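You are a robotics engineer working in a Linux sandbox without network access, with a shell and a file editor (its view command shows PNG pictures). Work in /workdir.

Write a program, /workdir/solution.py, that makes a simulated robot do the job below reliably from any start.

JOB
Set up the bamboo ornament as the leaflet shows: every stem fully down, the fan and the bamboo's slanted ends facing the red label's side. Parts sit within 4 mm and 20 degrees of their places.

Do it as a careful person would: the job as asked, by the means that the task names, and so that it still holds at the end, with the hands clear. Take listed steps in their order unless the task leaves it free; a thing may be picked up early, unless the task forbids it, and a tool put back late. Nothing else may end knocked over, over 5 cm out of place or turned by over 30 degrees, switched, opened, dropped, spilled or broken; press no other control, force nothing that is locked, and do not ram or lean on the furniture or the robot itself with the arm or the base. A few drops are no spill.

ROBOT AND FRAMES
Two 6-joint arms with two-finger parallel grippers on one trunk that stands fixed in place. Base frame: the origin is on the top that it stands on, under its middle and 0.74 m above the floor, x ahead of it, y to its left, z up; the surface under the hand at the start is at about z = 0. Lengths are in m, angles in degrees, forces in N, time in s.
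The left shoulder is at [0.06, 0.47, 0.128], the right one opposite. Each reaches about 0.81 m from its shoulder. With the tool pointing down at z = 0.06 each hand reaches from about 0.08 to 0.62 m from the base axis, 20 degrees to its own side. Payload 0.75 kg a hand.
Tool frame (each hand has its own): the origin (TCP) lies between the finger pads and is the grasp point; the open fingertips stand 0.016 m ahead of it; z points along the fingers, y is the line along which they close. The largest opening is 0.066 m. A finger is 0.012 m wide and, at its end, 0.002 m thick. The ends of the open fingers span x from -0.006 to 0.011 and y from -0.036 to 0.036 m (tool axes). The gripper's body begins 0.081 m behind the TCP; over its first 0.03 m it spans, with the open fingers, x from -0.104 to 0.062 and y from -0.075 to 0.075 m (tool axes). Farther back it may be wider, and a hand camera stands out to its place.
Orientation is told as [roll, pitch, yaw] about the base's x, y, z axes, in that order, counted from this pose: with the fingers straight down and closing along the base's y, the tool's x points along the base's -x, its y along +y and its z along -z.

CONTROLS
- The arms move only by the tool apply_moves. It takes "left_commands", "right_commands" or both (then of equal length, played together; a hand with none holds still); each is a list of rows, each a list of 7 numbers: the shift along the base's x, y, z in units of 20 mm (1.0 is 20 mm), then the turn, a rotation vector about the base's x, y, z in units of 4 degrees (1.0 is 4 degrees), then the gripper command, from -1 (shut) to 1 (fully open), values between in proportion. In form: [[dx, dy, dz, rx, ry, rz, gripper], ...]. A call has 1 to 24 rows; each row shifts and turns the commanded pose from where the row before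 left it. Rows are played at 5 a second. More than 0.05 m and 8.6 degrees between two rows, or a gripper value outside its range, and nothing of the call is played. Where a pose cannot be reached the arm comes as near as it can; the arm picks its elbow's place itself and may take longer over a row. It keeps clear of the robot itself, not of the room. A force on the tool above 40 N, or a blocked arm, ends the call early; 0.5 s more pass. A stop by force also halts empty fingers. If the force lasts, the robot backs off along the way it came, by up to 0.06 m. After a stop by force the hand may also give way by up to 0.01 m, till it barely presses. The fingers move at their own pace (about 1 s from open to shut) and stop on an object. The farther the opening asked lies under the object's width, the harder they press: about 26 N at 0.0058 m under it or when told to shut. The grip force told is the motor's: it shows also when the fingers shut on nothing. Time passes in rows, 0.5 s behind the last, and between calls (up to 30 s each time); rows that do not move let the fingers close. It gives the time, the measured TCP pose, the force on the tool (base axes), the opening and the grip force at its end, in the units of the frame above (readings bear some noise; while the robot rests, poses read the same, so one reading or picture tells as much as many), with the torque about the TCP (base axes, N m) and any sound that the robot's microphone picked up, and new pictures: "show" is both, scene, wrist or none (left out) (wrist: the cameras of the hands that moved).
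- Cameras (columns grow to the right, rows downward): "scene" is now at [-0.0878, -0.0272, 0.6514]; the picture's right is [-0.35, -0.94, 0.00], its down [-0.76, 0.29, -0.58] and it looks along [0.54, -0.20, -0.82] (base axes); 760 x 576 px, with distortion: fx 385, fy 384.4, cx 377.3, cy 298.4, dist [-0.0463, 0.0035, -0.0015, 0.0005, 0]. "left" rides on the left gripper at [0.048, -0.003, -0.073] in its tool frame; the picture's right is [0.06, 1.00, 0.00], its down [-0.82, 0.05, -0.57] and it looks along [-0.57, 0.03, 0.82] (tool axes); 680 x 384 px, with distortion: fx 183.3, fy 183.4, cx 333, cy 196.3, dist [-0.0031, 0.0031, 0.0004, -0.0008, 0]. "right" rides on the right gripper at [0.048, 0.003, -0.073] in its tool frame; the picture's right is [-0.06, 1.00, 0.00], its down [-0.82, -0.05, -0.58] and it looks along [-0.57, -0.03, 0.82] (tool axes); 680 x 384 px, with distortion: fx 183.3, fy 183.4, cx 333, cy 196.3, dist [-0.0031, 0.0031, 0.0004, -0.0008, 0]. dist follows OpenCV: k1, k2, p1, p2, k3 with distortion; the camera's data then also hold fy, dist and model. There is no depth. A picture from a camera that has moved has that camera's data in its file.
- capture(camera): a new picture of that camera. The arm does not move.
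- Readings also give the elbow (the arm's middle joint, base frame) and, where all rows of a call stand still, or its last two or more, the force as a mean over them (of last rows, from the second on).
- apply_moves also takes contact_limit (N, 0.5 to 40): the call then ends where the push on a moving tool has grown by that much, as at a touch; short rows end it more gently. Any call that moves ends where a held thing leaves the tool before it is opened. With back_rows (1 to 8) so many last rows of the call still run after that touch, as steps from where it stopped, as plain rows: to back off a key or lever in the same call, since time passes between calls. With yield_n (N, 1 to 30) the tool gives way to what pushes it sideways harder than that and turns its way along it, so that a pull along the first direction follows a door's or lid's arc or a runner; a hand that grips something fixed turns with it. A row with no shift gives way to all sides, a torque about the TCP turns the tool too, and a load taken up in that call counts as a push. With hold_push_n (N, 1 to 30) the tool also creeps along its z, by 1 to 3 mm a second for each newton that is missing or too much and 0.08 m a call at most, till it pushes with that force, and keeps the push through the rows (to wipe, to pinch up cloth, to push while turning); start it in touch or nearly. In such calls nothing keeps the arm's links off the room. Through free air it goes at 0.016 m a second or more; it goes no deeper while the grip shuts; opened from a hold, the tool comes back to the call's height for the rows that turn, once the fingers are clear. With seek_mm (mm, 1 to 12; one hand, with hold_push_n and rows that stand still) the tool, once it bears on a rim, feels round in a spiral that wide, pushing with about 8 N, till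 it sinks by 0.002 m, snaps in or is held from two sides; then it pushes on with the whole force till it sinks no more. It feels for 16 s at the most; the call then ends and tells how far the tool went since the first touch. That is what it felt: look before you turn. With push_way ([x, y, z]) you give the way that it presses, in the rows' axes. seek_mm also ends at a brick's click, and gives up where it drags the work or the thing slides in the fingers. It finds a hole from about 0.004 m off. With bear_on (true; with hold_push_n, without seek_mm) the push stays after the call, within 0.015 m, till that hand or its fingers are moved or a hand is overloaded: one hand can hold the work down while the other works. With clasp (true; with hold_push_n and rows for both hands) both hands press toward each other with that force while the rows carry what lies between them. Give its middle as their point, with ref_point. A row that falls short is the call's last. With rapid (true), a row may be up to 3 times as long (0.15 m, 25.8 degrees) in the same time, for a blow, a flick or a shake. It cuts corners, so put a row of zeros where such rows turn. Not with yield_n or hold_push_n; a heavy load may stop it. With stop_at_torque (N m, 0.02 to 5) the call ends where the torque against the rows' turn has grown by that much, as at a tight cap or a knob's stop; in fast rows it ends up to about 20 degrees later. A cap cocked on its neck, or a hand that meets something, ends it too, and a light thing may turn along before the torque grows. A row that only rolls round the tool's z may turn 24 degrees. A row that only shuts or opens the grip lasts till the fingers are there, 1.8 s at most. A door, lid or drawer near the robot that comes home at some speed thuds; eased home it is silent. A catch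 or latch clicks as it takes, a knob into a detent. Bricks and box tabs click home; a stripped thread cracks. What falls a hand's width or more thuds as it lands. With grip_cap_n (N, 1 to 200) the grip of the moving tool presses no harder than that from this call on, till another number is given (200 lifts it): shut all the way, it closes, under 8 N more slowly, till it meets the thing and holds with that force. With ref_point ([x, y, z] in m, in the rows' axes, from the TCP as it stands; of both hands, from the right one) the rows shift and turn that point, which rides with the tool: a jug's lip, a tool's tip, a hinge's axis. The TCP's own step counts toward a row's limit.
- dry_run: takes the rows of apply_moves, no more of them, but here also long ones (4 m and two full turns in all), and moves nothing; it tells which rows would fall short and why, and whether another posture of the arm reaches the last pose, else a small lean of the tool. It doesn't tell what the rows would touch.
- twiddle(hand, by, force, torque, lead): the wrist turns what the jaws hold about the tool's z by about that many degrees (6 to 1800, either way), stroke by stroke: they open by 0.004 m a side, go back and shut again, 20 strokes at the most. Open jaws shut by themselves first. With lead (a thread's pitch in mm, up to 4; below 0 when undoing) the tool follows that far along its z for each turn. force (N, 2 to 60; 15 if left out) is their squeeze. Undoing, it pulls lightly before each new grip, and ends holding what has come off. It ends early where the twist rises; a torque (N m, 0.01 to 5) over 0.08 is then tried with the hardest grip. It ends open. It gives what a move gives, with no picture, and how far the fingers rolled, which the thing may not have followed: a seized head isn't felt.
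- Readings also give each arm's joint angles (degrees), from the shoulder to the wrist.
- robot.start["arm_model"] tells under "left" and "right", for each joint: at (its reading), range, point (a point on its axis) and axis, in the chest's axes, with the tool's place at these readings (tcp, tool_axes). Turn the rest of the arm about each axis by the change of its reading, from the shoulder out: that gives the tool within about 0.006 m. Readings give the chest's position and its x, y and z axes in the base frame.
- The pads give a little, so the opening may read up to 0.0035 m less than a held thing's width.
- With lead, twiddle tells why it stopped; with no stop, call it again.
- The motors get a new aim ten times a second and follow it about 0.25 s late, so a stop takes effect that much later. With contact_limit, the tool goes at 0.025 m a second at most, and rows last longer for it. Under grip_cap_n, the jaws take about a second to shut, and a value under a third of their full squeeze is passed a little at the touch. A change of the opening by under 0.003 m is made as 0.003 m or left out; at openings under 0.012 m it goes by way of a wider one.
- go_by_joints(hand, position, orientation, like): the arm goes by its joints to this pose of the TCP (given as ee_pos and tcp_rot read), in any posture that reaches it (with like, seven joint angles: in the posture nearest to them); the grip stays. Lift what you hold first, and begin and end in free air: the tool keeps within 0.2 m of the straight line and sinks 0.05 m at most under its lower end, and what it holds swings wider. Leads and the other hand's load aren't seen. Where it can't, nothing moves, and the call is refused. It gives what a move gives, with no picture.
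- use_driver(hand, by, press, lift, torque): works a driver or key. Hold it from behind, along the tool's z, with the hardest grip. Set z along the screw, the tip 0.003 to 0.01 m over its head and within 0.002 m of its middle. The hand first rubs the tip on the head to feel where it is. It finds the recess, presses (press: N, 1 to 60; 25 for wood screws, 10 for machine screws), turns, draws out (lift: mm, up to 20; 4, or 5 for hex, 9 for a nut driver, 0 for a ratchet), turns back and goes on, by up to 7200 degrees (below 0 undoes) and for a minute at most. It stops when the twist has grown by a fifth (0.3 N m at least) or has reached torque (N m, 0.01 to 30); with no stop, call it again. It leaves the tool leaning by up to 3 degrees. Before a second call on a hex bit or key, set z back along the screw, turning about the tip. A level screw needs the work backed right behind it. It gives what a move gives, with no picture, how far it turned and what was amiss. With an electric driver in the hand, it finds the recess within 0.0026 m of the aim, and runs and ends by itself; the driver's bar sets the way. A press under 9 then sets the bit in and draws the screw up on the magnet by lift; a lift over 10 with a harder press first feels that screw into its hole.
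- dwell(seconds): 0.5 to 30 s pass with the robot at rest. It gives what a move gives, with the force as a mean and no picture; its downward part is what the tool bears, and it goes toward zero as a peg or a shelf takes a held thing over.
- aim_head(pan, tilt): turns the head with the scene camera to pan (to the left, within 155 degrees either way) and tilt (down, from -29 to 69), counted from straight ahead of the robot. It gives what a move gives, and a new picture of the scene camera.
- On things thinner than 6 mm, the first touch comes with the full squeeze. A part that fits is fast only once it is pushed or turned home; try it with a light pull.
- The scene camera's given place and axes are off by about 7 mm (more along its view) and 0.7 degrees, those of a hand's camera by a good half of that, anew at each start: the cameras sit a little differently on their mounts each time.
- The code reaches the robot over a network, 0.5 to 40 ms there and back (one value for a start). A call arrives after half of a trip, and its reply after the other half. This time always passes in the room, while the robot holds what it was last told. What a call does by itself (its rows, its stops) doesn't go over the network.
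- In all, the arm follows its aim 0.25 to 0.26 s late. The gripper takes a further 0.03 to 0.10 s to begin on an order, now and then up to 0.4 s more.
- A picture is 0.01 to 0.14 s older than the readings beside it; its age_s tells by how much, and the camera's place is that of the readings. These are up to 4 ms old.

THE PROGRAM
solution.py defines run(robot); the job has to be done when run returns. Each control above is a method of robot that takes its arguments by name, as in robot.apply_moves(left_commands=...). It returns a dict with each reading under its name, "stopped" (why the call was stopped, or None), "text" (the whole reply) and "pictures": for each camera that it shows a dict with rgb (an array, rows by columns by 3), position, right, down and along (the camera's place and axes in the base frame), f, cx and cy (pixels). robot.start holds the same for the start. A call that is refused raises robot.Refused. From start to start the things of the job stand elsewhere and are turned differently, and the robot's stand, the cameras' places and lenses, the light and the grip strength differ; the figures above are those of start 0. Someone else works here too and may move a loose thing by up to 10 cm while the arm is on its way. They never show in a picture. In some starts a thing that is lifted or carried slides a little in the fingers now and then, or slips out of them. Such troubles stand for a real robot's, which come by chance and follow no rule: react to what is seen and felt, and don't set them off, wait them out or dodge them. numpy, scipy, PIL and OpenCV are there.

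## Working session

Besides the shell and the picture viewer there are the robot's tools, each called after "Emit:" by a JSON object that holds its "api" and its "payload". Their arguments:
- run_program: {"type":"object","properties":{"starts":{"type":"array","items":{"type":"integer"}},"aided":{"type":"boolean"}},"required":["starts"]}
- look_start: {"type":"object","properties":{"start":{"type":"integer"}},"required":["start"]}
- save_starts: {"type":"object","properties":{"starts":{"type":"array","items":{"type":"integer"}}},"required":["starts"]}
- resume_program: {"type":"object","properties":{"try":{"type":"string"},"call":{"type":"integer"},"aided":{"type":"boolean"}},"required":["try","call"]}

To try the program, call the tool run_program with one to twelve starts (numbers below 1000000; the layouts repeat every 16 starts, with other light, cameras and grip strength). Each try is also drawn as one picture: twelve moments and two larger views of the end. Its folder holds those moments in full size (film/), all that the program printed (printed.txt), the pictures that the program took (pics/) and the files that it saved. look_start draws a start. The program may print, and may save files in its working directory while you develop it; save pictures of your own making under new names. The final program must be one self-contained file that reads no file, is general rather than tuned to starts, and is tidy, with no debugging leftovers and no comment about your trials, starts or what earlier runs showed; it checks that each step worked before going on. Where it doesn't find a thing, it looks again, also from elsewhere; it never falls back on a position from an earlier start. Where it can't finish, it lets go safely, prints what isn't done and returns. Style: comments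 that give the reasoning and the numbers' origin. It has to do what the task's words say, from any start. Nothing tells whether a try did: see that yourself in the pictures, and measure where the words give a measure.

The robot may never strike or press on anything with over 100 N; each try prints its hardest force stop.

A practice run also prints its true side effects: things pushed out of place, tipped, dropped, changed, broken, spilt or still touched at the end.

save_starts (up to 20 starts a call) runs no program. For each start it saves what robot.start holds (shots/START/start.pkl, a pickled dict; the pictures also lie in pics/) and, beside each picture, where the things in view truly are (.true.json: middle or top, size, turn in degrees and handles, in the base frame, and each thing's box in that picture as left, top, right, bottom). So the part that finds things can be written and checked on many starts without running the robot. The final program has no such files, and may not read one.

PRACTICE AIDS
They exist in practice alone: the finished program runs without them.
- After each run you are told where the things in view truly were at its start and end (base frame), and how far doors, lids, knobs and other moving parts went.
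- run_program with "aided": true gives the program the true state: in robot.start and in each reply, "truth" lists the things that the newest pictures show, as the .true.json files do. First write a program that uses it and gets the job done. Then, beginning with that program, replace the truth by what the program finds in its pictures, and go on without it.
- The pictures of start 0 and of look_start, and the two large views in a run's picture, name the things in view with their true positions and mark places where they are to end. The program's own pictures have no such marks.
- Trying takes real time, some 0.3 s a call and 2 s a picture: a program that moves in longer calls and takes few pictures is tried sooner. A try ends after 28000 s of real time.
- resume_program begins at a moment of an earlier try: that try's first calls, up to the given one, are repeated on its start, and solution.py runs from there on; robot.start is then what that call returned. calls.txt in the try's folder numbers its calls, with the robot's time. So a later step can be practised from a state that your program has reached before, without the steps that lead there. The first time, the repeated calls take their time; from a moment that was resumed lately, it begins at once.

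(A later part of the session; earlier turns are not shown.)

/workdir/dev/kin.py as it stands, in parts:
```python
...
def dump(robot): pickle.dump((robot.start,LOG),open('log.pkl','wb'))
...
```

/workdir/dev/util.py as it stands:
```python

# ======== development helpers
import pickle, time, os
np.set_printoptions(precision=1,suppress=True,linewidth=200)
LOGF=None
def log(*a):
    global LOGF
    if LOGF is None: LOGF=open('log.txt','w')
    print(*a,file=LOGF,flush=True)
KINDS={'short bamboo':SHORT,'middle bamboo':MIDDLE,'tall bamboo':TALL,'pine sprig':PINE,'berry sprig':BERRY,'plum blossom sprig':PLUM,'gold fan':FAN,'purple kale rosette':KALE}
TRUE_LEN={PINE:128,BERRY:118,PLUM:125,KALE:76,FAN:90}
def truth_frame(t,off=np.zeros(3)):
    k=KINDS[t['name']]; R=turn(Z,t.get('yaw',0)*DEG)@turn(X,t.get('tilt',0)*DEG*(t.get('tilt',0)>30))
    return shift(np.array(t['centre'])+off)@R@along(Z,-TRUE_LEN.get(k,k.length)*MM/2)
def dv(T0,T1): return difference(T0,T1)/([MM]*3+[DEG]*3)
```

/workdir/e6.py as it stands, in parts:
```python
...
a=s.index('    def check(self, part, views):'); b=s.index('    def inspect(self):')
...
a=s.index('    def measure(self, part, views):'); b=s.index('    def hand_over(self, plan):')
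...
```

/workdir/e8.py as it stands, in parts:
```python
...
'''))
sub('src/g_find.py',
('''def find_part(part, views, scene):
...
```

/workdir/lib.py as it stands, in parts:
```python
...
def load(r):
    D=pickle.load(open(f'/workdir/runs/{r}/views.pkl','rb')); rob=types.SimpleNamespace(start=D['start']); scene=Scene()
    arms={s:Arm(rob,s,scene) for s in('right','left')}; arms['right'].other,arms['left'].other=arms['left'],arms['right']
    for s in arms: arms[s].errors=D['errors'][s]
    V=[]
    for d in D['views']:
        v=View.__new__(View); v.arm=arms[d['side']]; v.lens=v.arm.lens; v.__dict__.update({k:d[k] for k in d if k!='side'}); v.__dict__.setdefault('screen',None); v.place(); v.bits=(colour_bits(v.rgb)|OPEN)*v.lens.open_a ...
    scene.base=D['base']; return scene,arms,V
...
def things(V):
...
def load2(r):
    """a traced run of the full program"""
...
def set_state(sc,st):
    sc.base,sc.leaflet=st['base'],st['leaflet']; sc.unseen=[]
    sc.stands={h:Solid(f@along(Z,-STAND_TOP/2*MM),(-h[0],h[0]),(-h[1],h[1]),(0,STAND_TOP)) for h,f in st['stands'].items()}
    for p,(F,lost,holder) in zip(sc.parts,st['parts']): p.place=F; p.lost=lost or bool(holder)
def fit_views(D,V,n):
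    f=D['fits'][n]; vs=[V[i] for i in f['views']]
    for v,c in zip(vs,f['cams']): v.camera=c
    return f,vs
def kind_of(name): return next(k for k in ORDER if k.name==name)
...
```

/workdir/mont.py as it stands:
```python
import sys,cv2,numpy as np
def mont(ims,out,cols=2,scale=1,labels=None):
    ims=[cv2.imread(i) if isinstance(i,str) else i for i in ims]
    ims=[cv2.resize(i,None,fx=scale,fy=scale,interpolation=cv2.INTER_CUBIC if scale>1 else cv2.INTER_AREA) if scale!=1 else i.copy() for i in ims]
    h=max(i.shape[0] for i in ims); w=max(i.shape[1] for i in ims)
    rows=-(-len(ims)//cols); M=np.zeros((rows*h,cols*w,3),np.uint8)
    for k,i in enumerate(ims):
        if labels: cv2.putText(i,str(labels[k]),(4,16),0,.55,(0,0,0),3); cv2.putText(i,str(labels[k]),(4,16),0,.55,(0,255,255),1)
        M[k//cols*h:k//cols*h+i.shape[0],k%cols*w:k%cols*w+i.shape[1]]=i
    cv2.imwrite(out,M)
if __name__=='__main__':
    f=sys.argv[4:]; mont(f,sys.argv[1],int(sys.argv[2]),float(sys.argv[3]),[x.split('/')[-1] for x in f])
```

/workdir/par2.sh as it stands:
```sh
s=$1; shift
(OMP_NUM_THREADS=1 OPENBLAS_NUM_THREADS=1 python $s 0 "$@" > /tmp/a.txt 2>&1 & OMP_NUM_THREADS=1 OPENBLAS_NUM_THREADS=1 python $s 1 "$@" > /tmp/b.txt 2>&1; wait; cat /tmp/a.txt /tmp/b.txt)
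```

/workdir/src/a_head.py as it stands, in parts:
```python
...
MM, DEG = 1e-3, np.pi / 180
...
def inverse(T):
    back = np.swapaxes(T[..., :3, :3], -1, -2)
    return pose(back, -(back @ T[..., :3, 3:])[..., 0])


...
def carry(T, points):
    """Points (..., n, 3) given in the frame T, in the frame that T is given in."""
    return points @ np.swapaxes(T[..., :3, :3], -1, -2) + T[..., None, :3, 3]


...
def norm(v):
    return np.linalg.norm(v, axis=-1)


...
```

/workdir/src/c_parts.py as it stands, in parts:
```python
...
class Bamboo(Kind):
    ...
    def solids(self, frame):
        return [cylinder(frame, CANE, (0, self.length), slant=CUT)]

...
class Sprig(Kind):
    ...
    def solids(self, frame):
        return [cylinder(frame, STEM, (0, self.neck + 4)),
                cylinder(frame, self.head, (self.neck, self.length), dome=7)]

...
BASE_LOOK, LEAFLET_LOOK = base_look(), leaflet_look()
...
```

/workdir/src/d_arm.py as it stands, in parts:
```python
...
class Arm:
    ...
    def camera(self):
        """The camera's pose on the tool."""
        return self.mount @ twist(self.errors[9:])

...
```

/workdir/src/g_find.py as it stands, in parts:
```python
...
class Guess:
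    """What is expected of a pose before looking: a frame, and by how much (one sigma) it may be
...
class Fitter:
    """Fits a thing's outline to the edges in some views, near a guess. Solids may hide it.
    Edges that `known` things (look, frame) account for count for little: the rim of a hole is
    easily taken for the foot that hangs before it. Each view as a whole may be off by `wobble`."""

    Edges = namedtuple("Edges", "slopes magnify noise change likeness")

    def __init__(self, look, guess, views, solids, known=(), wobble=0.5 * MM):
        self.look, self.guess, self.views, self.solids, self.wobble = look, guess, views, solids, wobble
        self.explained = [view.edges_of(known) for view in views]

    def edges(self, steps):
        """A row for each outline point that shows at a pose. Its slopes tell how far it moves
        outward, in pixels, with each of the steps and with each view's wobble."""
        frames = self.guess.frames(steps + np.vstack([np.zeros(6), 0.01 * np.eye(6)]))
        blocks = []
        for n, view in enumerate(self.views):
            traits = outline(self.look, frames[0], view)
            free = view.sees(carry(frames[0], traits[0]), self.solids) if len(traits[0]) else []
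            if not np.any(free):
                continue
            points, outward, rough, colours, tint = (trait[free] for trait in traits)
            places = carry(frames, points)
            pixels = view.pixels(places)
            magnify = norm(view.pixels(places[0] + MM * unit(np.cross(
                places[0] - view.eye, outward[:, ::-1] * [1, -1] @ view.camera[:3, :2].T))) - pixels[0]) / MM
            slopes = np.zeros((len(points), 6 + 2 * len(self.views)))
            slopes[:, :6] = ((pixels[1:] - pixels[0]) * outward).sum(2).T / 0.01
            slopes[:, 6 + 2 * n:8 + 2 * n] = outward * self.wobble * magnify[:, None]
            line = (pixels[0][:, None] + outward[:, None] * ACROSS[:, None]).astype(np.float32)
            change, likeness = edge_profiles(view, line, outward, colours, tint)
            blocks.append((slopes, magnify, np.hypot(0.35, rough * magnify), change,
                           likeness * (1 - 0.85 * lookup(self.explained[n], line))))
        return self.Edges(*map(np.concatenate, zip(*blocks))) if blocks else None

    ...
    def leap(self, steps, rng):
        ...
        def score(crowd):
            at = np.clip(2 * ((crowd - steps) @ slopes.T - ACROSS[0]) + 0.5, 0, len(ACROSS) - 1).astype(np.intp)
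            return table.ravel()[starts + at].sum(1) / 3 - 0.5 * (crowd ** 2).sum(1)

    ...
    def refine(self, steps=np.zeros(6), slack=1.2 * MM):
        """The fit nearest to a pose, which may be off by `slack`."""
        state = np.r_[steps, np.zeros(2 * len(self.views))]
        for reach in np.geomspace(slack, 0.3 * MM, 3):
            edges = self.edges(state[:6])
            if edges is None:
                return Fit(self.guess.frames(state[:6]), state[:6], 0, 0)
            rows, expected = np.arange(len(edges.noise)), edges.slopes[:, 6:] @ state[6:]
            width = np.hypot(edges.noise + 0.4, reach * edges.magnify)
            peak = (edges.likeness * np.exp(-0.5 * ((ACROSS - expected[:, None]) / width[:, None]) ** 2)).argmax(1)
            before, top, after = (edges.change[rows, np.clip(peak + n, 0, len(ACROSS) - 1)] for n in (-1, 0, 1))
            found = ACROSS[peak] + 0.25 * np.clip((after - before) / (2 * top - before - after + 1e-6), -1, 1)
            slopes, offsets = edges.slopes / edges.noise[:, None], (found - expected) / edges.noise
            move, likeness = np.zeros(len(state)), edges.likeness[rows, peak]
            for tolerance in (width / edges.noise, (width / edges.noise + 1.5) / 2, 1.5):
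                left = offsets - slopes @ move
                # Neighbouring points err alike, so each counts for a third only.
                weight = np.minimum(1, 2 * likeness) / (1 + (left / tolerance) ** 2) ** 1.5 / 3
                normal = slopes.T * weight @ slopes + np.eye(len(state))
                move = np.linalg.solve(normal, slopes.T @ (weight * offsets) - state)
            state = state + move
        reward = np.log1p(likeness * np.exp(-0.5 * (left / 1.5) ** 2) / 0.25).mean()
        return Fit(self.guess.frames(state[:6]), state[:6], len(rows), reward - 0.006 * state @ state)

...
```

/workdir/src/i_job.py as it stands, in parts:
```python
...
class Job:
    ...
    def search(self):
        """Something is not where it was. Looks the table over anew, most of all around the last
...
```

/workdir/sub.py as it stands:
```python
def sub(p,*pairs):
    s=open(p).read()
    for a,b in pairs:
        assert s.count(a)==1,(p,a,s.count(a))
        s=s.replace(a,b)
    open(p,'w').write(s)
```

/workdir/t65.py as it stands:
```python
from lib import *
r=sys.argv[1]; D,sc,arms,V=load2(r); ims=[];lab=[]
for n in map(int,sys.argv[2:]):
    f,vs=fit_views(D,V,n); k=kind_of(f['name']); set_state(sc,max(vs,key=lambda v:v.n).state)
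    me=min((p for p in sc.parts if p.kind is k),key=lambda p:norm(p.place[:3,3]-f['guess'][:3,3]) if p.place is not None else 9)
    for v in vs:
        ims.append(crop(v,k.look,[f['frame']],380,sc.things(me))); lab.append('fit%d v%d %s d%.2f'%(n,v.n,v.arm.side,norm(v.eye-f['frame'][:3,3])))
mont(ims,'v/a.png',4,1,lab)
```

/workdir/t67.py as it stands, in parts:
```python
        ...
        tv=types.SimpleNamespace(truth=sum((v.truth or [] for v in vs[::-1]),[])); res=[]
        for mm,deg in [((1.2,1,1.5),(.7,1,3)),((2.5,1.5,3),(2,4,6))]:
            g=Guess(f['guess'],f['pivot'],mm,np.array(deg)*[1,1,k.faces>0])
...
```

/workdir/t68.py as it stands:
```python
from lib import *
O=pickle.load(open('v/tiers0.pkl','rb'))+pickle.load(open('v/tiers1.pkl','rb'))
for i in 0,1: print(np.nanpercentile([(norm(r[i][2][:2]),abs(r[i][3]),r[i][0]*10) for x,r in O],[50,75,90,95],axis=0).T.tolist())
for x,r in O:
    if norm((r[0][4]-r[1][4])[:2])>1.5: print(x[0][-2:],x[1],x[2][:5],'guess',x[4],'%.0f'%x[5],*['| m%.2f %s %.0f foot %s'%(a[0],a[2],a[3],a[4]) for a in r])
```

```bash
cd /workdir && sed -n 222,258p runs/015_start52/log.txt | cut -c1-220; echo; sed -n 48,86p runs/015_start60/log.txt | cut -c1-200 | grep -v "^ *settle"
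```

```text
       settle [-1.6 -1.7 -1.6  0.5  0.  -0.6] 0 [-1.6 -1.7 -1.6  0.5  0.  -0.6]
       shut 26.3 29.5
      fit#217 short [85] 0.97/221 [-1.   0.   0.1  0.9  0.9  0.4] TRUE [ 2.7 -1.2  0.6] tilt 1/1 yaw -140.0/-139
     pick -> width 26.3 force [-1.  -0.3 -5.7]
     seating -> cost 0.4
[767 c149 cpu195 r74321] insert ('left', 'turned 0')
      fit#218 short [86, 87] 0.93/315 [ 0.1 -0.1  0.6 -0.3 -0.   0.4] TRUE [-0.2 -0.9 -0.6] tilt 1/0 yaw 116.0/117
     sight -> foot [ 0.2 -0.9 26.1] axis [ 0.2 -0.1]
       settle [-3.8  0.6 -1.9  0.1  0.1 -0.2] 1 [ 0.9  1.2  1.1 -0.2 -0.1 -0.4]
      fit#219 short [88, 89] 0.94/319 [-0.2  0.2 -0.5  0.  -0.5 -0.4] TRUE [ 0.3 -0.5 -0.2] tilt 1/0 yaw 116.0/117
     sight -> foot [-0.1  1.1 10.7] axis [-0.   0.5]
     lower (0.3 0.1 9.5|3.5) (0.3 -0.8 3.5|3.7) (0.0 -0.7 0.5|4.4) (-0.1 -1.6 -1.8|5.5) (-0.1 -3.3 -2.1|7.7) (-0.1 -0.5 -3.5|-1.1)
      fit#220 short [90, 91] 0.89/310 [-0.1 -0.2 -0.3 -0.6  1.5  1.1] TRUE [ 0.2 -1.9 -0.1] tilt 0/1 yaw 117.0/118
     sight -> foot [-0.3  1.8 -3.4] axis [ 0.3 -0.7]
       settle [-1.  -0.7 -2.1 -0.   1.3 -1.4] 1 [-3.  -1.2 -0.9  0.1  0.   0.7]
     lower (-1.0 -0.2 9.7|1.3) (-0.2 -0.8 7.7|2.8) (0.4 0.0 3.3|3.6) (0.4 -0.3 0.0|4.4) (0.5 -0.4 -1.2|5.1) (0.2 -1.1 -1.7|6.7) (0.3 -2.1 -2.5|8.5) (0.8 0.1 -3.6|-3.0)
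      fit#221 short [92, 93] 0.85/331 [ 0.6  0.5 -0.4 -0.8  1.1  0.4] TRUE [ 0.2 -1.2  0.6] tilt 0/1 yaw 117.0/117
     sight -> foot [ 0.8  0.9 -3.1] axis [ 0.2 -0.5]
       settle [ 1.7  1.   0.2  0.7  1.1 -0.7] 2 [ 0.2  0.4 -1.2  0.1 -0.1  0.2]
     lower (0.3 -0.2 10.5|3.9) (-0.1 -0.5 5.5|3.4) (-0.2 0.1 0.5|3.2) (0.1 0.1 -1.5|4.3) (0.0 -0.0 -3.4|5.0) (-0.1 -0.2 -3.8|6.4) (-0.2 1.3 -5.6|-3.9)
      fit#222 short [94, 95] 0.85/330 [-0.2  0.5  0.2 -0.1 -0.1  0.2] TRUE [ 0.2 -1.2  0.4] tilt 0/0 yaw 117.0/117
     sight -> foot [-0.3  1.1 -4.9] axis [0.2 0.2]
       settle [ 1.8 -0.  -0.9 -0.1  0.2 -0.6] 0 [ 1.8 -0.  -0.9 -0.1  0.2 -0.6]
     lower (-0.8 -1.0 12.4|-1.7) (-1.0 -2.0 13.4|-4.3)
      fit#223 short [96, 97] 0.87/325 [ 0.1  0.  -0.1  0.3 -0.4  0. ] TRUE [-0.6 -0.8  0.4] tilt 1/1 yaw 117.0/117
     sight -> foot [-1.2 -3.  14.1] axis [-0.1  0.8]
       settle [-2.8 -0.9  0.3 -0.4 -0.8  0.1] 0 [-2.8 -0.9  0.3 -0.4 -0.8  0.1]
     lower (-1.3 -2.4 12.1|2.1) (2.3 0.2 7.8|3.9) (2.1 0.2 3.9|4.3) (1.7 0.0 -0.9|3.8) (1.7 -0.5 -2.6|4.0) (1.4 -1.4 -2.8|6.5) (0.6 -2.4 -3.4|7.4) (0.3 -0.3 -9.4|-4.5)
      fit#224 short [98, 99] 0.86/324 [ 0.  -0.3  0.1 -0.   0.6  0.5] TRUE [ 0.3 -0.3  0.9] tilt 0/0 yaw 117.0/117
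     sight -> foot [ 0.   0.2 -8.4] axis [-0.1  0.2]
       settle [ 1.5 -1.3 -1.4 -0.2  0.1 -0.3] 0 [ 1.5 -1.3 -1.4 -0.2  0.1 -0.3]
     lower (0.5 0.0 11.8|3.6) (-0.4 1.5 6.9|3.2) (-1.2 2.3 3.4|3.1) (0.1 1.5 1.9|3.3) (0.9 1.2 -2.6|2.0) (0.4 0.5 -3.2|4.7) (0.9 0.4 -8.0|3.3) (0.4 0.6 -13.5|3.0) (0.7 0.4 -19.4|3.9)
      fit#225 short [100, 101] 0.85/307 [ 0.4 -0.2  0.6  0.4 -0.3  0.2] TRUE [-0.1 -0.3 -0.5] tilt 0/1 yaw 117.0/117
     sight -> foot [  0.8  -0.5 -20. ] axis [-0.5  0.8]
      fit#226 short [102, 103] 0.87/299 [-0.5 -0.4 -0.3 -0.2  0.6  2. ] TRUE [ 0.1 -0.   0.8] tilt 0/1 yaw 119.0/119 col 0.59
     verify -> short  z -0.3 yaw 2
[848 c224 cpu202 r74424] fill ================ 1 middle bamboo

      fit#62 short [32, 33] 0.82/267 [0.8 0.  0.6 0.  1.  0.4] TRUE [ 0.3  0.4 -0.2] tilt 1/1 yaw 136.0/136
     sight -> foot [  0.    0.8 -23.3] axis [-0.6 -0.5]
      fit#63 short [34, 35] 0.93/282 [-0.1 -0.4 -0.2  0.1 -0.1  3.3] TRUE [0.1 0.4 0.7] tilt 0/0 yaw 137.0/140 col -0.08
      fit#64 short [36, 34, 35] 0.84/493 [-0.2 -0.3  0.4  0.3  0.   2.2] TRUE [-0.3 -0.   0.1] tilt 0/0 yaw 137.0/138 col 0.05
      fit#65 short [36, 34, 35, 37] 0.82/581 [-0.3 -0.1  0.3  0.3  0.1  2.2] TRUE [-0.2  0.1  0.2] tilt 0/0 yaw 137.0/138 col 0.08
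     verify -> short  z 0.3 yaw 53
     first_grasp -> cost 0.2
[283 c89 cpu58 r73792] pick ('right', 'short bamboo', 'h86 t0 d0 az240', 'TRUE [-0.2  0.1  0.2] tilt 0/0 yaw 137.0/138')
      fit#66 short [38] 0.77/148 [-0.4  0.2  0.2 -0.7  0.9 -0.9] TRUE [-0.3  0.6  0. ] tilt 0/1 yaw 137.0/137 col -0.28
       shut 26.5 32.8
      fit#67 short [39] 0.47/87 [-0.4  0.  -0.8  0.9  0.9 -0.1] TRUE [0.3 0.  0.6] tilt 0/0 yaw 138.0/137
      fit#68 short [39] 0.49/86 [-0.2 -0.  -1.3  0.9  1.  -1.1] TRUE [0.2 0.  1. ] tilt 0/0 yaw 138.0/136
      fit#69 short [39] 0.49/86 [-0.2 -0.  -1.3  0.9  1.  -1.3] TRUE [0.2 0.  1.1] tilt 0/0 yaw 138.0/136
      fit#70 short [39] 0.49/86 [-0.2 -0.  -1.2  0.9  1.  -1.1] TRUE [0.2 0.  1. ] tilt 0/0 yaw 138.0/137
     pick -> width 26.5 force [-0.1 -0.1 -5.5]
     seating -> cost 0.1
[294 c96 cpu59 r73808] insert ('right', 'turned 0')
      fit#71 short [40, 41] 0.59/128 [-0.8 -0.3 -0.2  1.   0.6  1.1] TRUE [ 1.   0.5 -0.4] tilt 1/1 yaw 85.0/86
      fit#72 short [40, 41] 0.60/128 [-0.9 -0.3  0.   1.1  0.6  1.8] TRUE [ 1.1  0.4 -0.6] tilt 1/1 yaw 85.0/87
      fit#73 short [40, 41] 0.61/128 [-0.9 -0.3  0.   1.1  0.6  1.7] TRUE [ 1.1  0.4 -0.6] tilt 1/1 yaw 85.0/87
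      fit#74 short [40, 41] 0.60/128 [-0.9 -0.3  0.   1.1  0.6  1.6] TRUE [ 1.1  0.5 -0.6] tilt 1/1 yaw 85.0/87
     sight -> foot [-0.3  2.5 22.9] axis [-0.1 -1.2]
      fit#75 short [42, 43] 0.41/132 [-1.3  1.4  1.2 -0.3 -0.9 -3.9] TRUE [ 1.4 -1.2 -1.2] tilt 0/1 yaw 84.0/81
      fit#76 short [42, 43] 0.43/130 [-1.6  1.5  1.2 -0.3 -1.1 -7.1] TRUE [ 1.4 -1.4 -1.1] tilt 0/1 yaw 84.0/78
      fit#77 short [42, 43] 0.41/132 [-1.7  1.5  1.3 -0.3 -1.1 -6.1] TRUE [ 1.5 -1.4 -1.3] tilt 0/1 yaw 84.0/79
      fit#78 short [42, 43] 0.43/133 [-1.7  1.5  1.3 -0.3 -1.1 -5.3] TRUE [ 1.5 -1.4 -1.3] tilt 0/1 yaw 84.0/80
      fit#79 short [42, 43, 44] 0.44/216 [ 1.2  1.3 -0.7  0.3  0.8 -1.2] TRUE [ 0.2 -0.2  0.2] tilt 0/1 yaw 84.0/84
      fit#80 short [42, 43, 44] 0.45/218 [-0.1  3.1  0.1 -1.2 -0.4 -1.5] TRUE [ 0.1 -1.6 -0.5] tilt 0/1 yaw 84.0/84
      fit#81 short [42, 43, 44] 0.45/218 [-0.1  3.1  0.1 -1.1 -0.3 -1.3] TRUE [ 0.1 -1.6 -0.5] tilt 0/1 yaw 84.0/84
      fit#82 short [42, 43, 44] 0.45/217 [ 0.1  3.  -0.1 -1.  -0.1 -1.1] TRUE [ 0.1 -1.5 -0.3] tilt 0/1 yaw 84.0/84
      fit#83 short [42, 43, 44, 45] 0.47/298 [-0.1  1.5 -0.6 -0.1 -0.6 -1.8] TRUE [ 0.5 -0.6  0.2] tilt 1/1 yaw 84.0/83
      fit#84 short [42, 43, 44, 45] 0.48/298 [ -0.4   1.7  -0.7  -0.1  -0.7 -14.3] TRUE [ 0.6 -1.   0.3] tilt 1/1 yaw 84.0/71
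      fit#85 short [42, 43, 44, 45] 0.48/297 [ -0.5   1.8  -0.7  -0.1  -0.8 -14.7] TRUE [ 0.6 -1.   0.2] tilt 1/1 yaw 84.0/70
      fit#86 short [42, 43, 44, 45] 0.48/300 [ -0.5   1.7  -0.8  -0.   -0.8 -16.5] TRUE [ 0.7 -1.   0.3] tilt 1/1 yaw 84.0/68
[342 c111 cpu70 r73890] recover ('TROUBLE', Unseen('the short bamboo is not seen in the fingers'), [0.0265, 0.066])
[344 c112 cpu70 r73895] put_down 
```

```bash
cd /workdir && python t65.py 015_start60 67 71 83 62
```

```text
(no output)
```

View /workdir/v/a.png

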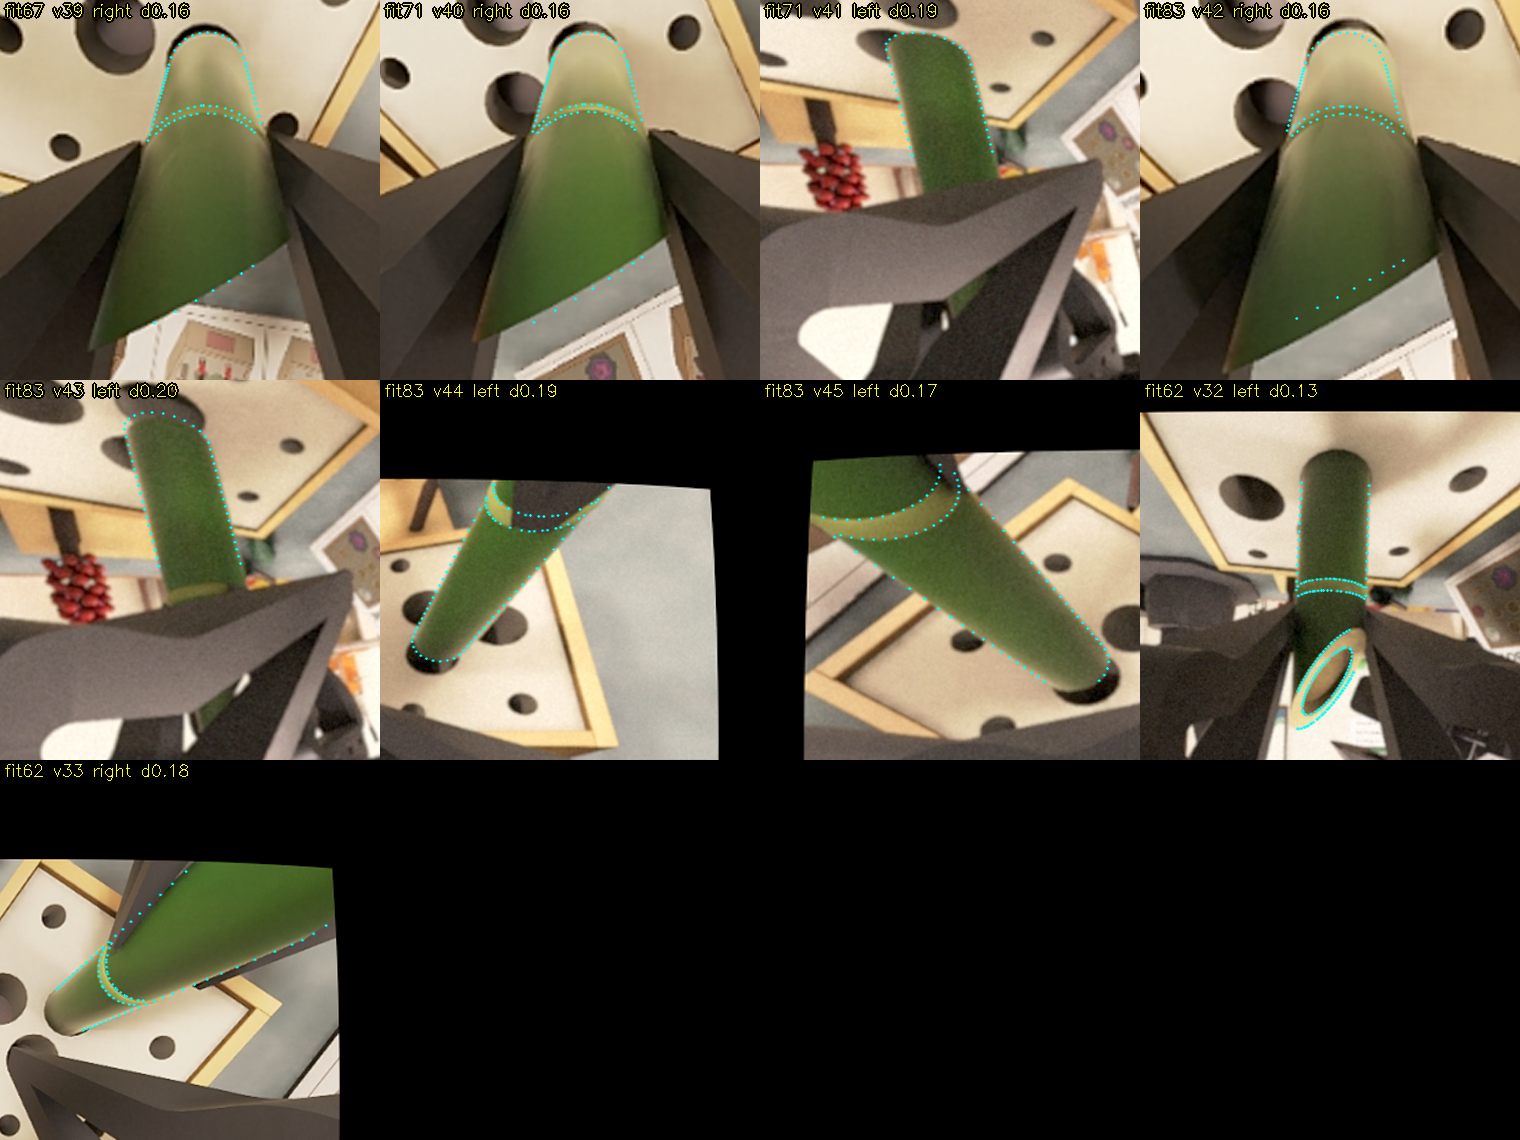

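```bash
cd /workdir && cat > t70.py <<'E'
from lib import *
rows=pickle.load(open('v/sights.pkl','rb')); last=None; C=[]
half=int(sys.argv[1]); R=sorted({x[0] for x in rows})[half::2]
for x in rows:
    r=x[0]
    if r not in R: continue
    if r!=last: D,sc,arms,V=load2(r); last=r
    V.c.clear(); raw=[V[i].camera for i in x[3]]
    f,vs=fit_views(D,V,x[1]); k=kind_of(f['name']); set_state(sc,max(vs,key=lambda v:v.n).state)
    o=[]
    for v,c in zip(vs,raw):
        hid=sc.things(base=False)+k.solids(f['frame'])
        s=Fitter(BASE_LOOK,Guess(sc.base,v.camera,.8,.25),[v],hid,wobble=0).refine()
        p=carry(f['frame'],np.array([[0,0,.03]])); d=(carry(v.camera@inverse(c),p)-p)[0]/MM
        o.append((s.merit,s.count,d))
    C.append((r[-2:],x[1],k.name[:5],o))
pickle.dump(C,open(f'v/anch{half}.pkl','wb'))
E
bash par2.sh t70.py; python - <<'E'
import pickle,numpy as np
np.set_printoptions(precision=1,suppress=True,linewidth=200)
C=pickle.load(open('/workdir/v/anch0.pkl','rb'))+pickle.load(open('/workdir/v/anch1.pkl','rb'))
for i,n in enumerate(['own','obs']):
    d=np.array([np.linalg.norm(c[3][i][2]) for c in C]); print(n,'unanchored',(d<1e-3).mean(),'corr',np.percentile(d[d>1e-3],[50,75,90,97,100]),'count',np.percentile([c[3][i][1] for c in C],[3,10,25,50]))
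for c in C:
    if (c[0],c[1]) in[('50',124),('50',128),('53',92),('53',96),('58',79),('58',83),('60',75),('60',83),('50',207),('51',132)]: print(c[:3],['%.2f/%d %s'%o for o in c[3]])
E
```

```text
own unanchored 0.10091743119266056 corr [0.5 0.7 1.  1.2 2.2] count [  0.   37.5 102.  134. ]
obs unanchored 0.01834862385321101 corr [0.5 0.8 1.2 1.6 3.2] count [ 52.   97.  134.5 170.5]
('51', 132, 'kale ') ['0.90/111 [ 0.1  0.1 -0.1]', '0.70/15 [-0.  0.  0.]']
('53', 92, 'pine ') ['0.94/192 [0.1 0.3 0.3]', '1.10/214 [-0.2 -0.3 -0.3]']
('53', 96, 'pine ') ['0.98/194 [0.1 0.2 0.3]', '1.11/215 [-0.2 -0.2 -0.2]']
('60', 75, 'short') ['1.33/210 [0.5 0.4 0.1]', '1.22/197 [-0.2 -0.1  1.4]']
('60', 83, 'short') ['1.32/210 [0.9 0.6 0.1]', '1.22/195 [0.2 0.2 1.5]', '1.11/211 [-0.7 -0.3 -0.6]', '1.12/209 [ 0.2 -0.7  2.7]']
('50', 124, 'pine ') ['0.58/53 [ 0.3 -0.2  0.7]', '1.17/129 [-0.2  0.1 -0.3]']
('50', 128, 'pine ') ['0.64/48 [ 0.3 -0.2  0.7]', '1.17/129 [-0.2  0.1 -0.3]']
('50', 207, 'pine ') ['0.78/97 [ 0.4 -0.   0.5]', '1.09/193 [-0.4 -0.1 -0.5]']
('58', 79, 'pine ') ['0.77/88 [0.2 0.2 0.2]', '1.08/195 [-0.1 -0.  -0.2]']
('58', 83, 'pine ') ['0.98/148 [-0.1  0.3 -0.2]', '1.09/193 [-0.  -0.4 -0.1]']
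```

```bash
cd /workdir && cat > e10.py <<'E'
from sub import sub
sub('src/g_find.py',
('Edges = namedtuple("Edges", "slopes magnify noise change likeness")','Edges = namedtuple("Edges", "slopes magnify noise worth change likeness")'),
('''            blocks.append((slopes, magnify, np.hypot(0.35, rough * magnify), change,
''','''            # Neighbouring points err alike, the more so on a ragged head: each counts for a share only.
            worth = np.where(rough < MM, 1 / 3, 1 / 12)
            blocks.append((slopes, magnify, np.hypot(0.35, rough * magnify), worth, change,
'''),
('return table.ravel()[starts + at].sum(1) / 3 - 0.5','return table.ravel()[starts + at] @ edges.worth - 0.5'),
('''                # Neighbouring points err alike, so each counts for a third only.
                weight = np.minimum(1, 2 * likeness) / (1 + (left / tolerance) ** 2) ** 1.5 / 3
''','''                weight = edges.worth * np.minimum(1, 2 * likeness) / (1 + (left / tolerance) ** 2) ** 1.5
'''))
sub('t67.py',('[((1.2,1,1.5),(.7,1,3)),','[((2,1.3,2.5),(1.3,2.2,5)),'))
sub('t68.py',("print(np.nanpercentile([(norm(r[i][2][:2]),abs(r[i][3]),r[i][0]*10) for x,r in O],[50,75,90,95],axis=0).T.tolist())","print(np.nanpercentile([(norm(r[i][2][:2]),abs(r[i][3]),r[i][0]*10) for x,r in O if not(x[0][-2:]=='50' and 125<x[1]<180)],[50,75,90,95,98],axis=0).T.round(2).tolist())"),
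("if norm((r[0][4]-r[1][4])[:2])>1.5:","if norm((r[0][4]-r[1][4])[:2])>1.5 or norm((x[10]-r[1][4])[:2])>1.5:"),("'%.0f'%x[5],","'%.0f'%x[5],'old',x[10],"))
E
python e10.py; python t68.py | head -2; bash par2.sh t67.py; python t68.py | cut -c1-200
```

```text
[[0.71, 1.03, 1.52, 1.85, 2.72], [0.43, 0.65, 0.81, 1.08, 2.4], [8.76, 9.89, 10.97, 11.76, 12.4]]
[[0.74, 1.04, 1.58, 2.06, 2.67], [0.42, 0.65, 0.89, 1.22, 1.77], [8.81, 9.94, 11.07, 11.78, 12.5]]
[[0.72, 1.03, 1.54, 1.97, 2.75], [0.43, 0.62, 0.83, 1.04, 1.86], [8.76, 9.96, 11.06, 11.78, 12.64]]
[[0.74, 1.04, 1.55, 2.06, 2.49], [0.44, 0.64, 0.88, 1.13, 1.8], [8.79, 9.97, 11.01, 11.78, 12.58]]
t1 68 pine  guess [28.1  2.7  0.7] 27 old [56.5  5.8  7.9] | m0.37 [29.2  1.3  0.1] 28 foot [-2.7  2.5  0.6] | m0.39 [28.9  1.3 -2.2] 27 foot [-2.6  2.8  2.8]
51 119 gold  guess [-0.  -0.4 -4.1] 1 old [-2.4  0.3 -0.2] | m0.90 [ 0.4 -0.1 -3.6] 0 foot [-0.5 -0.6 -0.5] | m0.91 [ 1.4 -0.5 -4.1] -0 foot [-2.4  0.3 -0. ]
51 120 gold  guess [ 0.7 -0.4 -3.4] -0 old [ 2.4 -0.8 -0.7] | m0.99 [ 0.6 -0.4 -3.3] -0 foot [ 0.1 -0.  -0.1] | m0.78 [-0.6 -0.  -2.1] 1 foot [ 2.3 -0.8 -1.3]
91 102 pine  guess [ 0.3 -0.7 -1. ] 1 old [ 0.1 -1.8 -0.4] | m0.83 [ 1.  -0.4 -1.1] 1 foot [-0.6 -0.2  0.1] | m0.83 [ 1.  -0.3 -2. ] 1 foot [-0.5 -0.4  1. ]
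15 69 pine  guess [-1.1  1.3 -1.2] 1 old [-1.4  0.8  0. ] | m0.75 [-0.1  0.8 -1.5] 0 foot [-1.1  1.1  0.3] | m0.74 [ 0.4  0.3 -1.8] -0 foot [-2.3  2.3  0.6]
58 79 pine  guess [ 1.4 -1.2 -1.6] 3 old [-6.2  4.  -0.7] | m0.67 [ 3.3 -2.3 -1.1] 2 foot [-2.9  1.7 -0.5] | m0.67 [ 4.  -2.8 -1.1] -0 foot [-5.1  3.2 -0.4]
58 83 pine  guess [ 4.9 -3.1 -1. ] -0 old [ 4.  -4.  -0.2] | m0.65 [ 3.  -1.7 -0.9] 1 foot [ 3.4 -3.5 -0.2] | m0.67 [ 2.9 -1.7 -0.9] 2 foot [ 4.7 -4.6 -0.1]
61 65 pine  guess [-1.9  0.4 -2.9] 1 old [-1.3 -0.3 -0. ] | m0.95 [-1.5  0.9 -1. ] 0 foot [ 0.  -1.3 -1.9] | m0.96 [-1.4  0.9 -0.9] 0 foot [ 0.1 -1.4 -1.9]
```

```bash
cd /workdir && python - <<'E'
from lib import *
O=pickle.load(open('v/tiers0.pkl','rb'))+pickle.load(open('v/tiers1.pkl','rb'))
for x,r in O:
    if (x[0][-2:],x[1]) in [('50',124),('53',92),('t7',74),('t7',75),('51',132),('56',146),('56',90),('t1',71),('50',242),('t1',78)]: print(x[0][-2:],x[1],x[2][:5],'guess',x[4],'%.0f'%x[5],'old',x[10],*['| m%.2f %s %.0f foot %s'%(a[0],a[2],a[3],a[4]) for a in r])
E
python t65.py 015_start58 79 83 87; grep -n "fit#7[5-9]\|fit#8[0-9]\|lower\|pick (" runs/015_start58/log.txt | sed -n 1,40p | cut -c1-170 | tail -22
```

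```text
t1 71 pine  guess [ 7.8 -9.2 -0.5] 10 old [ 4.9 -1.2 -0.6] | m0.66 [ 5.9 -9.3  0.1] 7 foot [ 4.1 -1.3 -0.5] | m0.67 [ 6.  -9.5  0.4] 7 foot [ 4.5 -1.2 -0.7]
t1 78 berry guess [ 1.8 -1.6 -3.3] 1 old [ 2.1 -4.  -3.6] | m1.00 [ 0.8  0.4 -0.1] -1 foot [ 2.  -3.5 -3.2] | m1.00 [ 0.8 -0.4  0.2] -1 foot [ 2.1 -3.8 -3.4]
51 132 kale  guess [-0.2 -0.  -0.5] 1 old [ 2.5  1.3 -0.5] | m0.84 [-1.4 -0.6  0. ] -0 foot [ 1.8  0.9 -0.5] | m0.85 [-1.5 -0.7 -0.1] -1 foot [ 2.3  1.2 -0.4]
53 92 pine  guess [-1.   0.1 -0.1] -1 old [-0.4  2.1 -3. ] | m0.60 [-0.5 -1.1  1.1] -1 foot [-0.   1.6 -2.2] | m0.59 [-0.3 -1.3  1.6] -1 foot [-0.3  1.9 -2.7]
t7 74 gold  guess [-0.4 -1.3 -1.4] 0 old [-1.1  2.4 -0.1] | m1.13 [ 0.3 -2.2 -1.2] -1 foot [-1.   1.8 -0.2] | m1.12 [ 0.3 -2.5 -1.3] -1 foot [-1.1  2.4 -0. ]
t7 75 gold  guess [ 0.2 -2.  -1.3] 4 old [ 0.9 -5.2 -0.4] | m1.17 [-0.4  0.8 -0.7] 1 foot [ 0.9 -5.  -0.5] | m1.18 [-0.4  0.6 -0.8] 1 foot [ 0.9 -5.2 -0.4]
50 124 pine  guess [ 1.1  0.1 -0. ] 0 old [ 2.6 -7.1  1.2] | m0.57 [-0.   3.1 -0.1] -2 foot [ 2.2 -6.   1.2] | m0.59 [0.1 2.3 0.3] -3 foot [ 2.5 -6.6  0.9]
50 242 plum  guess [ 0.2 -1.8 -1.5] 2 old [ 1.3 -5.4 -1.1] | m0.66 [-0.9  1.  -0.5] 1 foot [ 1.2 -5.3 -1. ] | m0.67 [-1.   1.  -0.3] 1 foot [ 1.3 -5.5 -1.2]
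56 90 pine  guess [1.5 1.  1.2] 2 old [2.4 2.6 0.9] | m0.73 [0.9 0.2 0.5] 0 foot [2.2 1.9 0.7] | m0.73 [1.  0.2 0.4] -0 foot [2.4 2.5 0.8]
56 146 gold  guess [-2.   2.5  2.4] 1 old [-1.8  1.6  3.2] | m1.30 [-0.7 -0.   0.3] 0 foot [-1.9  1.7  3.1] | m1.28 [-0.5 -0.3  0.3] 0 foot [-1.8  1.6  3.1]
144:      fit#78 pine  [60, 61] 0.69/122 [ 6.6 -0.4  0.6 -0.6  5.4  0. ] TRUE [ 4.1 -3.1 -1.4] tilt 2/5 yaw -138.0/-97
147:      fit#79 pine  [62, 63] 0.63/123 [ 3.   0.2 -0.9  0.3 -2.9  0. ] TRUE [ 4.5 -3.7 -0.8] tilt 3/3 yaw -139.0/-97
148:      fit#80 pine  [62, 63] 0.64/128 [ 8.4  0.2 -0.8  0.3  1.4  0. ] TRUE [ 7.6 -5.9 -0.8] tilt 3/1 yaw -139.0/-97
149:      fit#81 pine  [62, 63] 0.64/129 [ 8.4  0.2 -0.9  0.2  1.4  0. ] TRUE [ 7.7 -5.9 -0.7] tilt 3/1 yaw -139.0/-97
150:      fit#82 pine  [62, 63] 0.63/139 [10.5  0.4  1.7  0.1  3.   0. ] TRUE [ 8.9 -6.8 -3.4] tilt 3/3 yaw -139.0/-97
152:     lower (-0.6 -0.2 6.2|1.3) (0.2 -0.8 1.6|2.1) (0.1 -0.5 0.7|6.8) (0.3 -0.2 0.9|-5.8)
153:      fit#83 pine  [64, 65] 0.62/117 [-0.1 -0.3 -0.1  0.7  3.8  0. ] TRUE [ 4.1 -2.3 -0.9] tilt 3/1 yaw -139.0/-98
154:      fit#84 pine  [64, 65] 0.64/127 [ 6.  -0.4  0.   0.7 11.2  0. ] TRUE [ 6.6 -4.3 -1.5] tilt 3/8 yaw -139.0/-98
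155:      fit#85 pine  [64, 65] 0.64/130 [ 6.9 -0.5  0.4  0.8 10.1  0. ] TRUE [ 7.6 -5.1 -1.9] tilt 3/7 yaw -139.0/-98
156:      fit#86 pine  [64, 65] 0.64/130 [ 7.6 -0.2  0.2  0.6 10.2  0. ] TRUE [ 8.3 -5.4 -1.7] tilt 3/7 yaw -139.0/-98
159:     lower (0.3 0.4 6.8|3.3) (0.7 0.8 3.0|3.1) (-0.0 0.2 -0.6|1.6) (0.5 0.3 -3.7|3.0) (0.6 0.4 -7.8|4.1) (0.5 0.6 -12.7|3.0) (0.1 0.0 -18.2|3.6)
160:      fit#87 pine  [66, 67] 0.72/142 [-2.  -1.   1.8  1.  -0.8  0. ] TRUE [ 2.  -1.5 -2.3] tilt 4/2 yaw -139.0/-98
161:      fit#88 pine  [66, 67] 0.72/148 [-2.6 -1.5  1.5  1.4 -1.7  0. ] TRUE [ 1.5 -1.5 -2. ] tilt 4/2 yaw -139.0/-98
162:      fit#89 pine  [66, 67] 0.72/151 [-2.8 -1.5  1.4  1.4 -1.8  0. ] TRUE [ 1.4 -1.5 -1.9] tilt 4/3 yaw -139.0/-98
169:[417 c201 cpu62 r73969] pick ('right', 'berry sprig', 'h98 t10 d0 az180', 'TRUE [3.2 1.2 0.3] tilt 0/0 yaw -95.0/94')
186:     lower (-0.2 0.1 7.2|2.2) (-0.2 -0.4 1.8|1.5) (-0.2 -0.2 -0.5|3.0) (0.3 -0.4 -3.5|3.8) (0.4 -0.1 -7.8|2.9) (0.4 -0.1 -13.3|3.9) (0.3 -0.2 -18.3|2.7)
196:[476 c233 cpu68 r74048] pick ('right', 'plum blossom sprig', 'h111 t0 d0 az10', 'TRUE [ 2.6  0.1 -0.1] tilt 0/0 yaw -94.0/-90')
210:     lower (0.1 0.8 6.9|2.9) (-0.0 -0.1 4.3|2.8) (0.7 0.4 0.5|3.6) (0.9 0.7 -3.7|3.2) (0.8 0.1 -7.6|3.8) (0.8 0.9 -14.4|2.5) (1.0 0.5 -20.0|3.5)
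217:[528 c263 cpu72 r74105] pick ('right', 'gold fan', 'h80 t0 d-7 az180', 'TRUE [-0.7  0.4  0.6] tilt 0/1 yaw -55.0/122')
231:     lower (0.5 1.5 5.6|3.6) (0.1 0.6 3.4|2.9) (-0.2 -0.1 -1.3|2.8) (-0.2 0.1 -4.1|3.4) (0.0 0.1 -7.0|4.3) (-0.0 0.1 -12.1|2.6) (0.3 0.1 -17.8|4.6)
238:[581 c294 cpu77 r74163] pick ('right', 'kale rosette', 'h62 t40 d-7 az100', 'TRUE [-0.3 -1.  -0. ] tilt 0/0 yaw -76.0/65')
258:     lower (2.0 -0.1 5.7|4.4) (-0.8 0.6 2.6|4.1) (-0.3 -0.5 -0.9|4.0) (1.2 0.2 -2.7|4.6) (0.9 0.2 -6.6|4.6) (0.8 -0.2 -11.6|3.6) (0.5 -0.6 -18.5|4.3)
```

View /workdir/v/a.png

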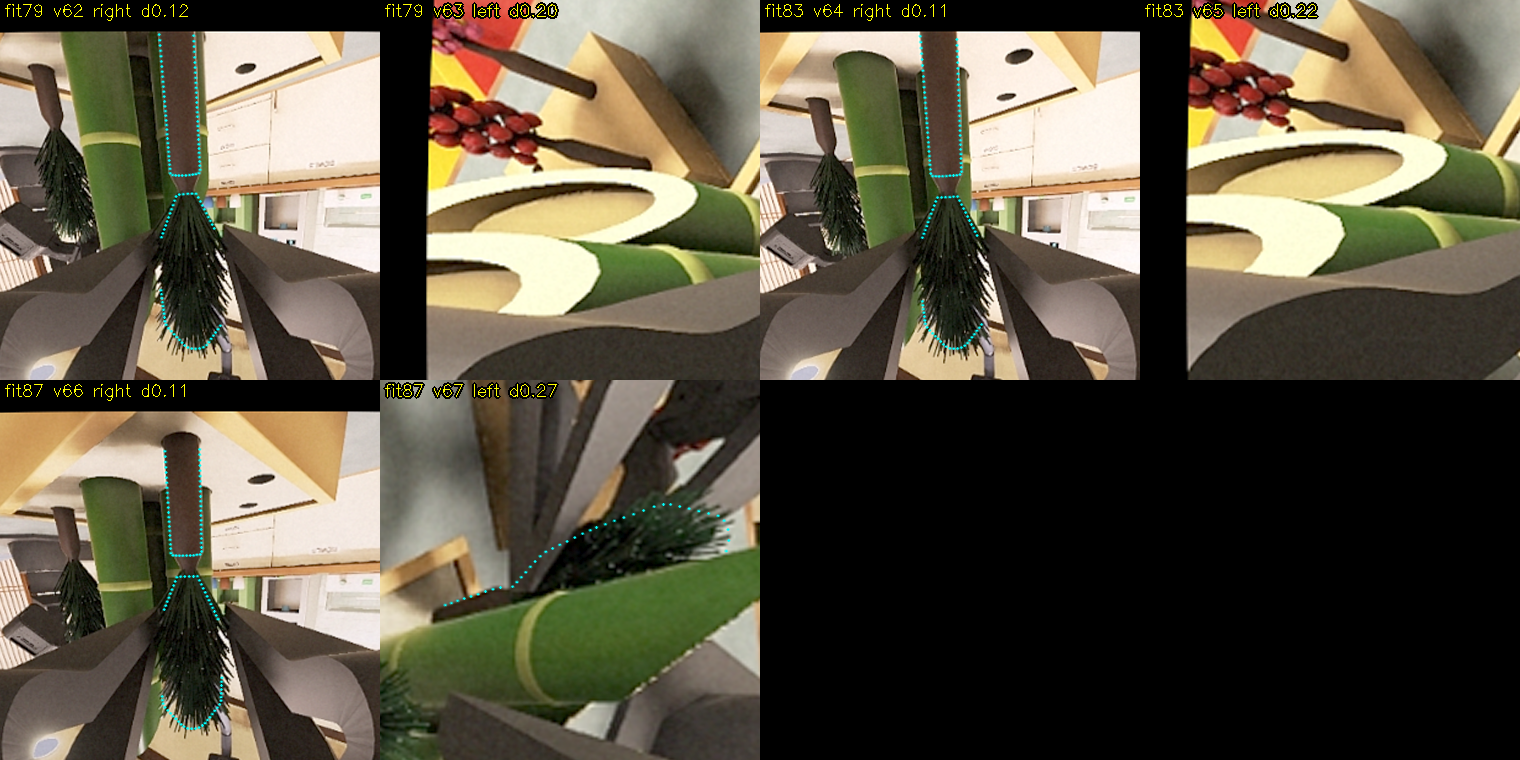

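```bash
cd /workdir && cat > t71.py <<'E'
from lib import *
import re
rows=pickle.load(open('v/sights.pkl','rb')); last=None; seen=set(); out=[]
for x in rows:
    r=x[0]
    if r!=last: last=r; L=open(f'runs/{r}/log.txt').read().split('\n')
    i=next(i for i,l in enumerate(L) if 'fit#%d '%x[1] in l); ins=max(j for j in range(i) if '] insert' in L[j]); pk=max(j for j in range(i) if '] pick' in L[j])
    if (r,pk) in seen: continue
    seen.add((r,pk)); h,t=map(int,re.search(r"h(\d+) t(\d+)",L[pk]).groups())
    out.append((r[-2:],x[2][:5],h,t,x[4],round(x[5]),x[6],round(x[7]),x[10],round(x[8],2)))
for o in out:
    if o[3]>=60: print(*o)
E
python t71.py | cut -c1-190
```

```text
t1 tall  146 60 [-0.9  0.4  0.5] 1 [-0.2 -0.9  0.2] 0 [0.2 1.7 0.4] 0.96
t1 pine  109 80 [28.5  1.6 -0.1] 27 [25.1 -0.6 -3.1] 27 [5.7 4.4 3. ] 0.44
t6 pine  39 70 [ 0.6 -0.7  0.3] 1 [ 0.6 -0.8 -0.4] 0 [ 1.5 -0.8  0.7] 0.71
t7 pine  95 70 [-0.4 -0.1 -0.6] 1 [ 0.   0.4 -0.9] 0 [0.5 0.3 1.4] 1.16
15 pine  39 60 [ 0.3 -0.5  0.3] -1 [-0.  -0.7 -0.1] 0 [0.5 0.7 0.5] 0.83
15 pine  95 70 [-1.1  1.3 -1.2] 1 [-0.2  0.8 -1.2] 0 [-1.4  0.8  0. ] 0.73
48 short 86 60 [0.7 0.3 1. ] 1 [-0.1  0.   0.3] 0 [1.4 0.2 0.7] 0.92
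48 pine  39 60 [ 1.1 -1.4  0.6] 1 [ 0.2 -0.3 -0.2] 0 [1.  0.7 1.8] 1.15
50 pine  82 80 [ 1.1  0.1 -0. ] 0 [0.  2.8 0. ] -3 [ 2.6 -7.1  1.2] 0.58
50 pine  82 70 [ 1.2 -0.3 -0.3] 2 [ 0.6 -1.3  1. ] 0 [ 1.5 -1.1 -1.2] 0.61
51 short 86 60 [ 0.8  1.5 -0.4] 1 [-0.3  0.2 -0.5] 0 [1.9 2.  0.1] 1.01
51 pine  82 70 [ 3.  -0.9 -0.8] 3 [ 0.9  0.5 -0.4] 0 [-0.6  1.7 -0.3] 1.07
53 pine  39 60 [ 0.8 -1.4 -0.4] 0 [ 0.7 -1.9  0.3] 0 [1.3 0.1 0.3] 0.94
56 tall  146 60 [-0.   0.  -0.5] 1 [-1.  -0.2 -0.1] 0 [2.3 0.3 0.7] 0.83
56 pine  95 80 [1.5 1.  1.2] 2 [ 0.9 -0.1  0.3] 0 [2.4 2.6 0.9] 0.7
56 pine  52 90 [-1.4 -0.7 -0.7] 1 [-1.1 -0.4 -0.9] 0 [1.8 0.5 0.2] 0.77
57 tall  146 80 [-0.1  0.6 -0.8] 0 [-0.2 -0.4 -0.9] 0 [-0.   1.4  0. ] 0.95
58 tall  146 60 [0.7 0.1 0.5] 1 [ 0.3 -0.3 -0.4] 1 [ 0.4  0.4 -0.1] 1.0
58 pine  39 70 [0.4 0.7 0.5] 1 [ 0.1  0.  -0.5] 0 [-1.7  1.2  0. ] 1.08
58 pine  82 70 [ 0.6  0.3 -0.7] 2 [ 1.2 -1.1 -0.8] 1 [0.5 1.  0.1] 0.69
60 pine  82 60 [ 0.   0.4 -1.2] 2 [ 0.3 -0.3 -2.3] 1 [0.8 2.  1.1] 0.98
60 pine  82 80 [ 0.8  1.6 -0.7] 1 [-0.3  1.4 -1. ] -1 [3.7 0.1 0.4] 1.07
61 pine  82 70 [ 0.3 -0.2 -1.6] 1 [ 0.7 -0.7 -2.2] 1 [0.2 0.1 1.6] 0.93
91 tall  146 60 [-0.3 -0.6 -0.4] 0 [ 0.3 -0.9 -0.1] -1 [-1.6  0.1 -0.3] 0.9
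91 pine  82 70 [ 1.7  0.  -1. ] 1 [1.  0.6 0.7] 1 [ 0.2 -0.6 -1.7] 0.65
91 pine  82 90 [-0.7 -0.2 -1. ] 2 [-0.4 -1.  -0.1] 0 [0.7 1.8 0.2] 0.9
```

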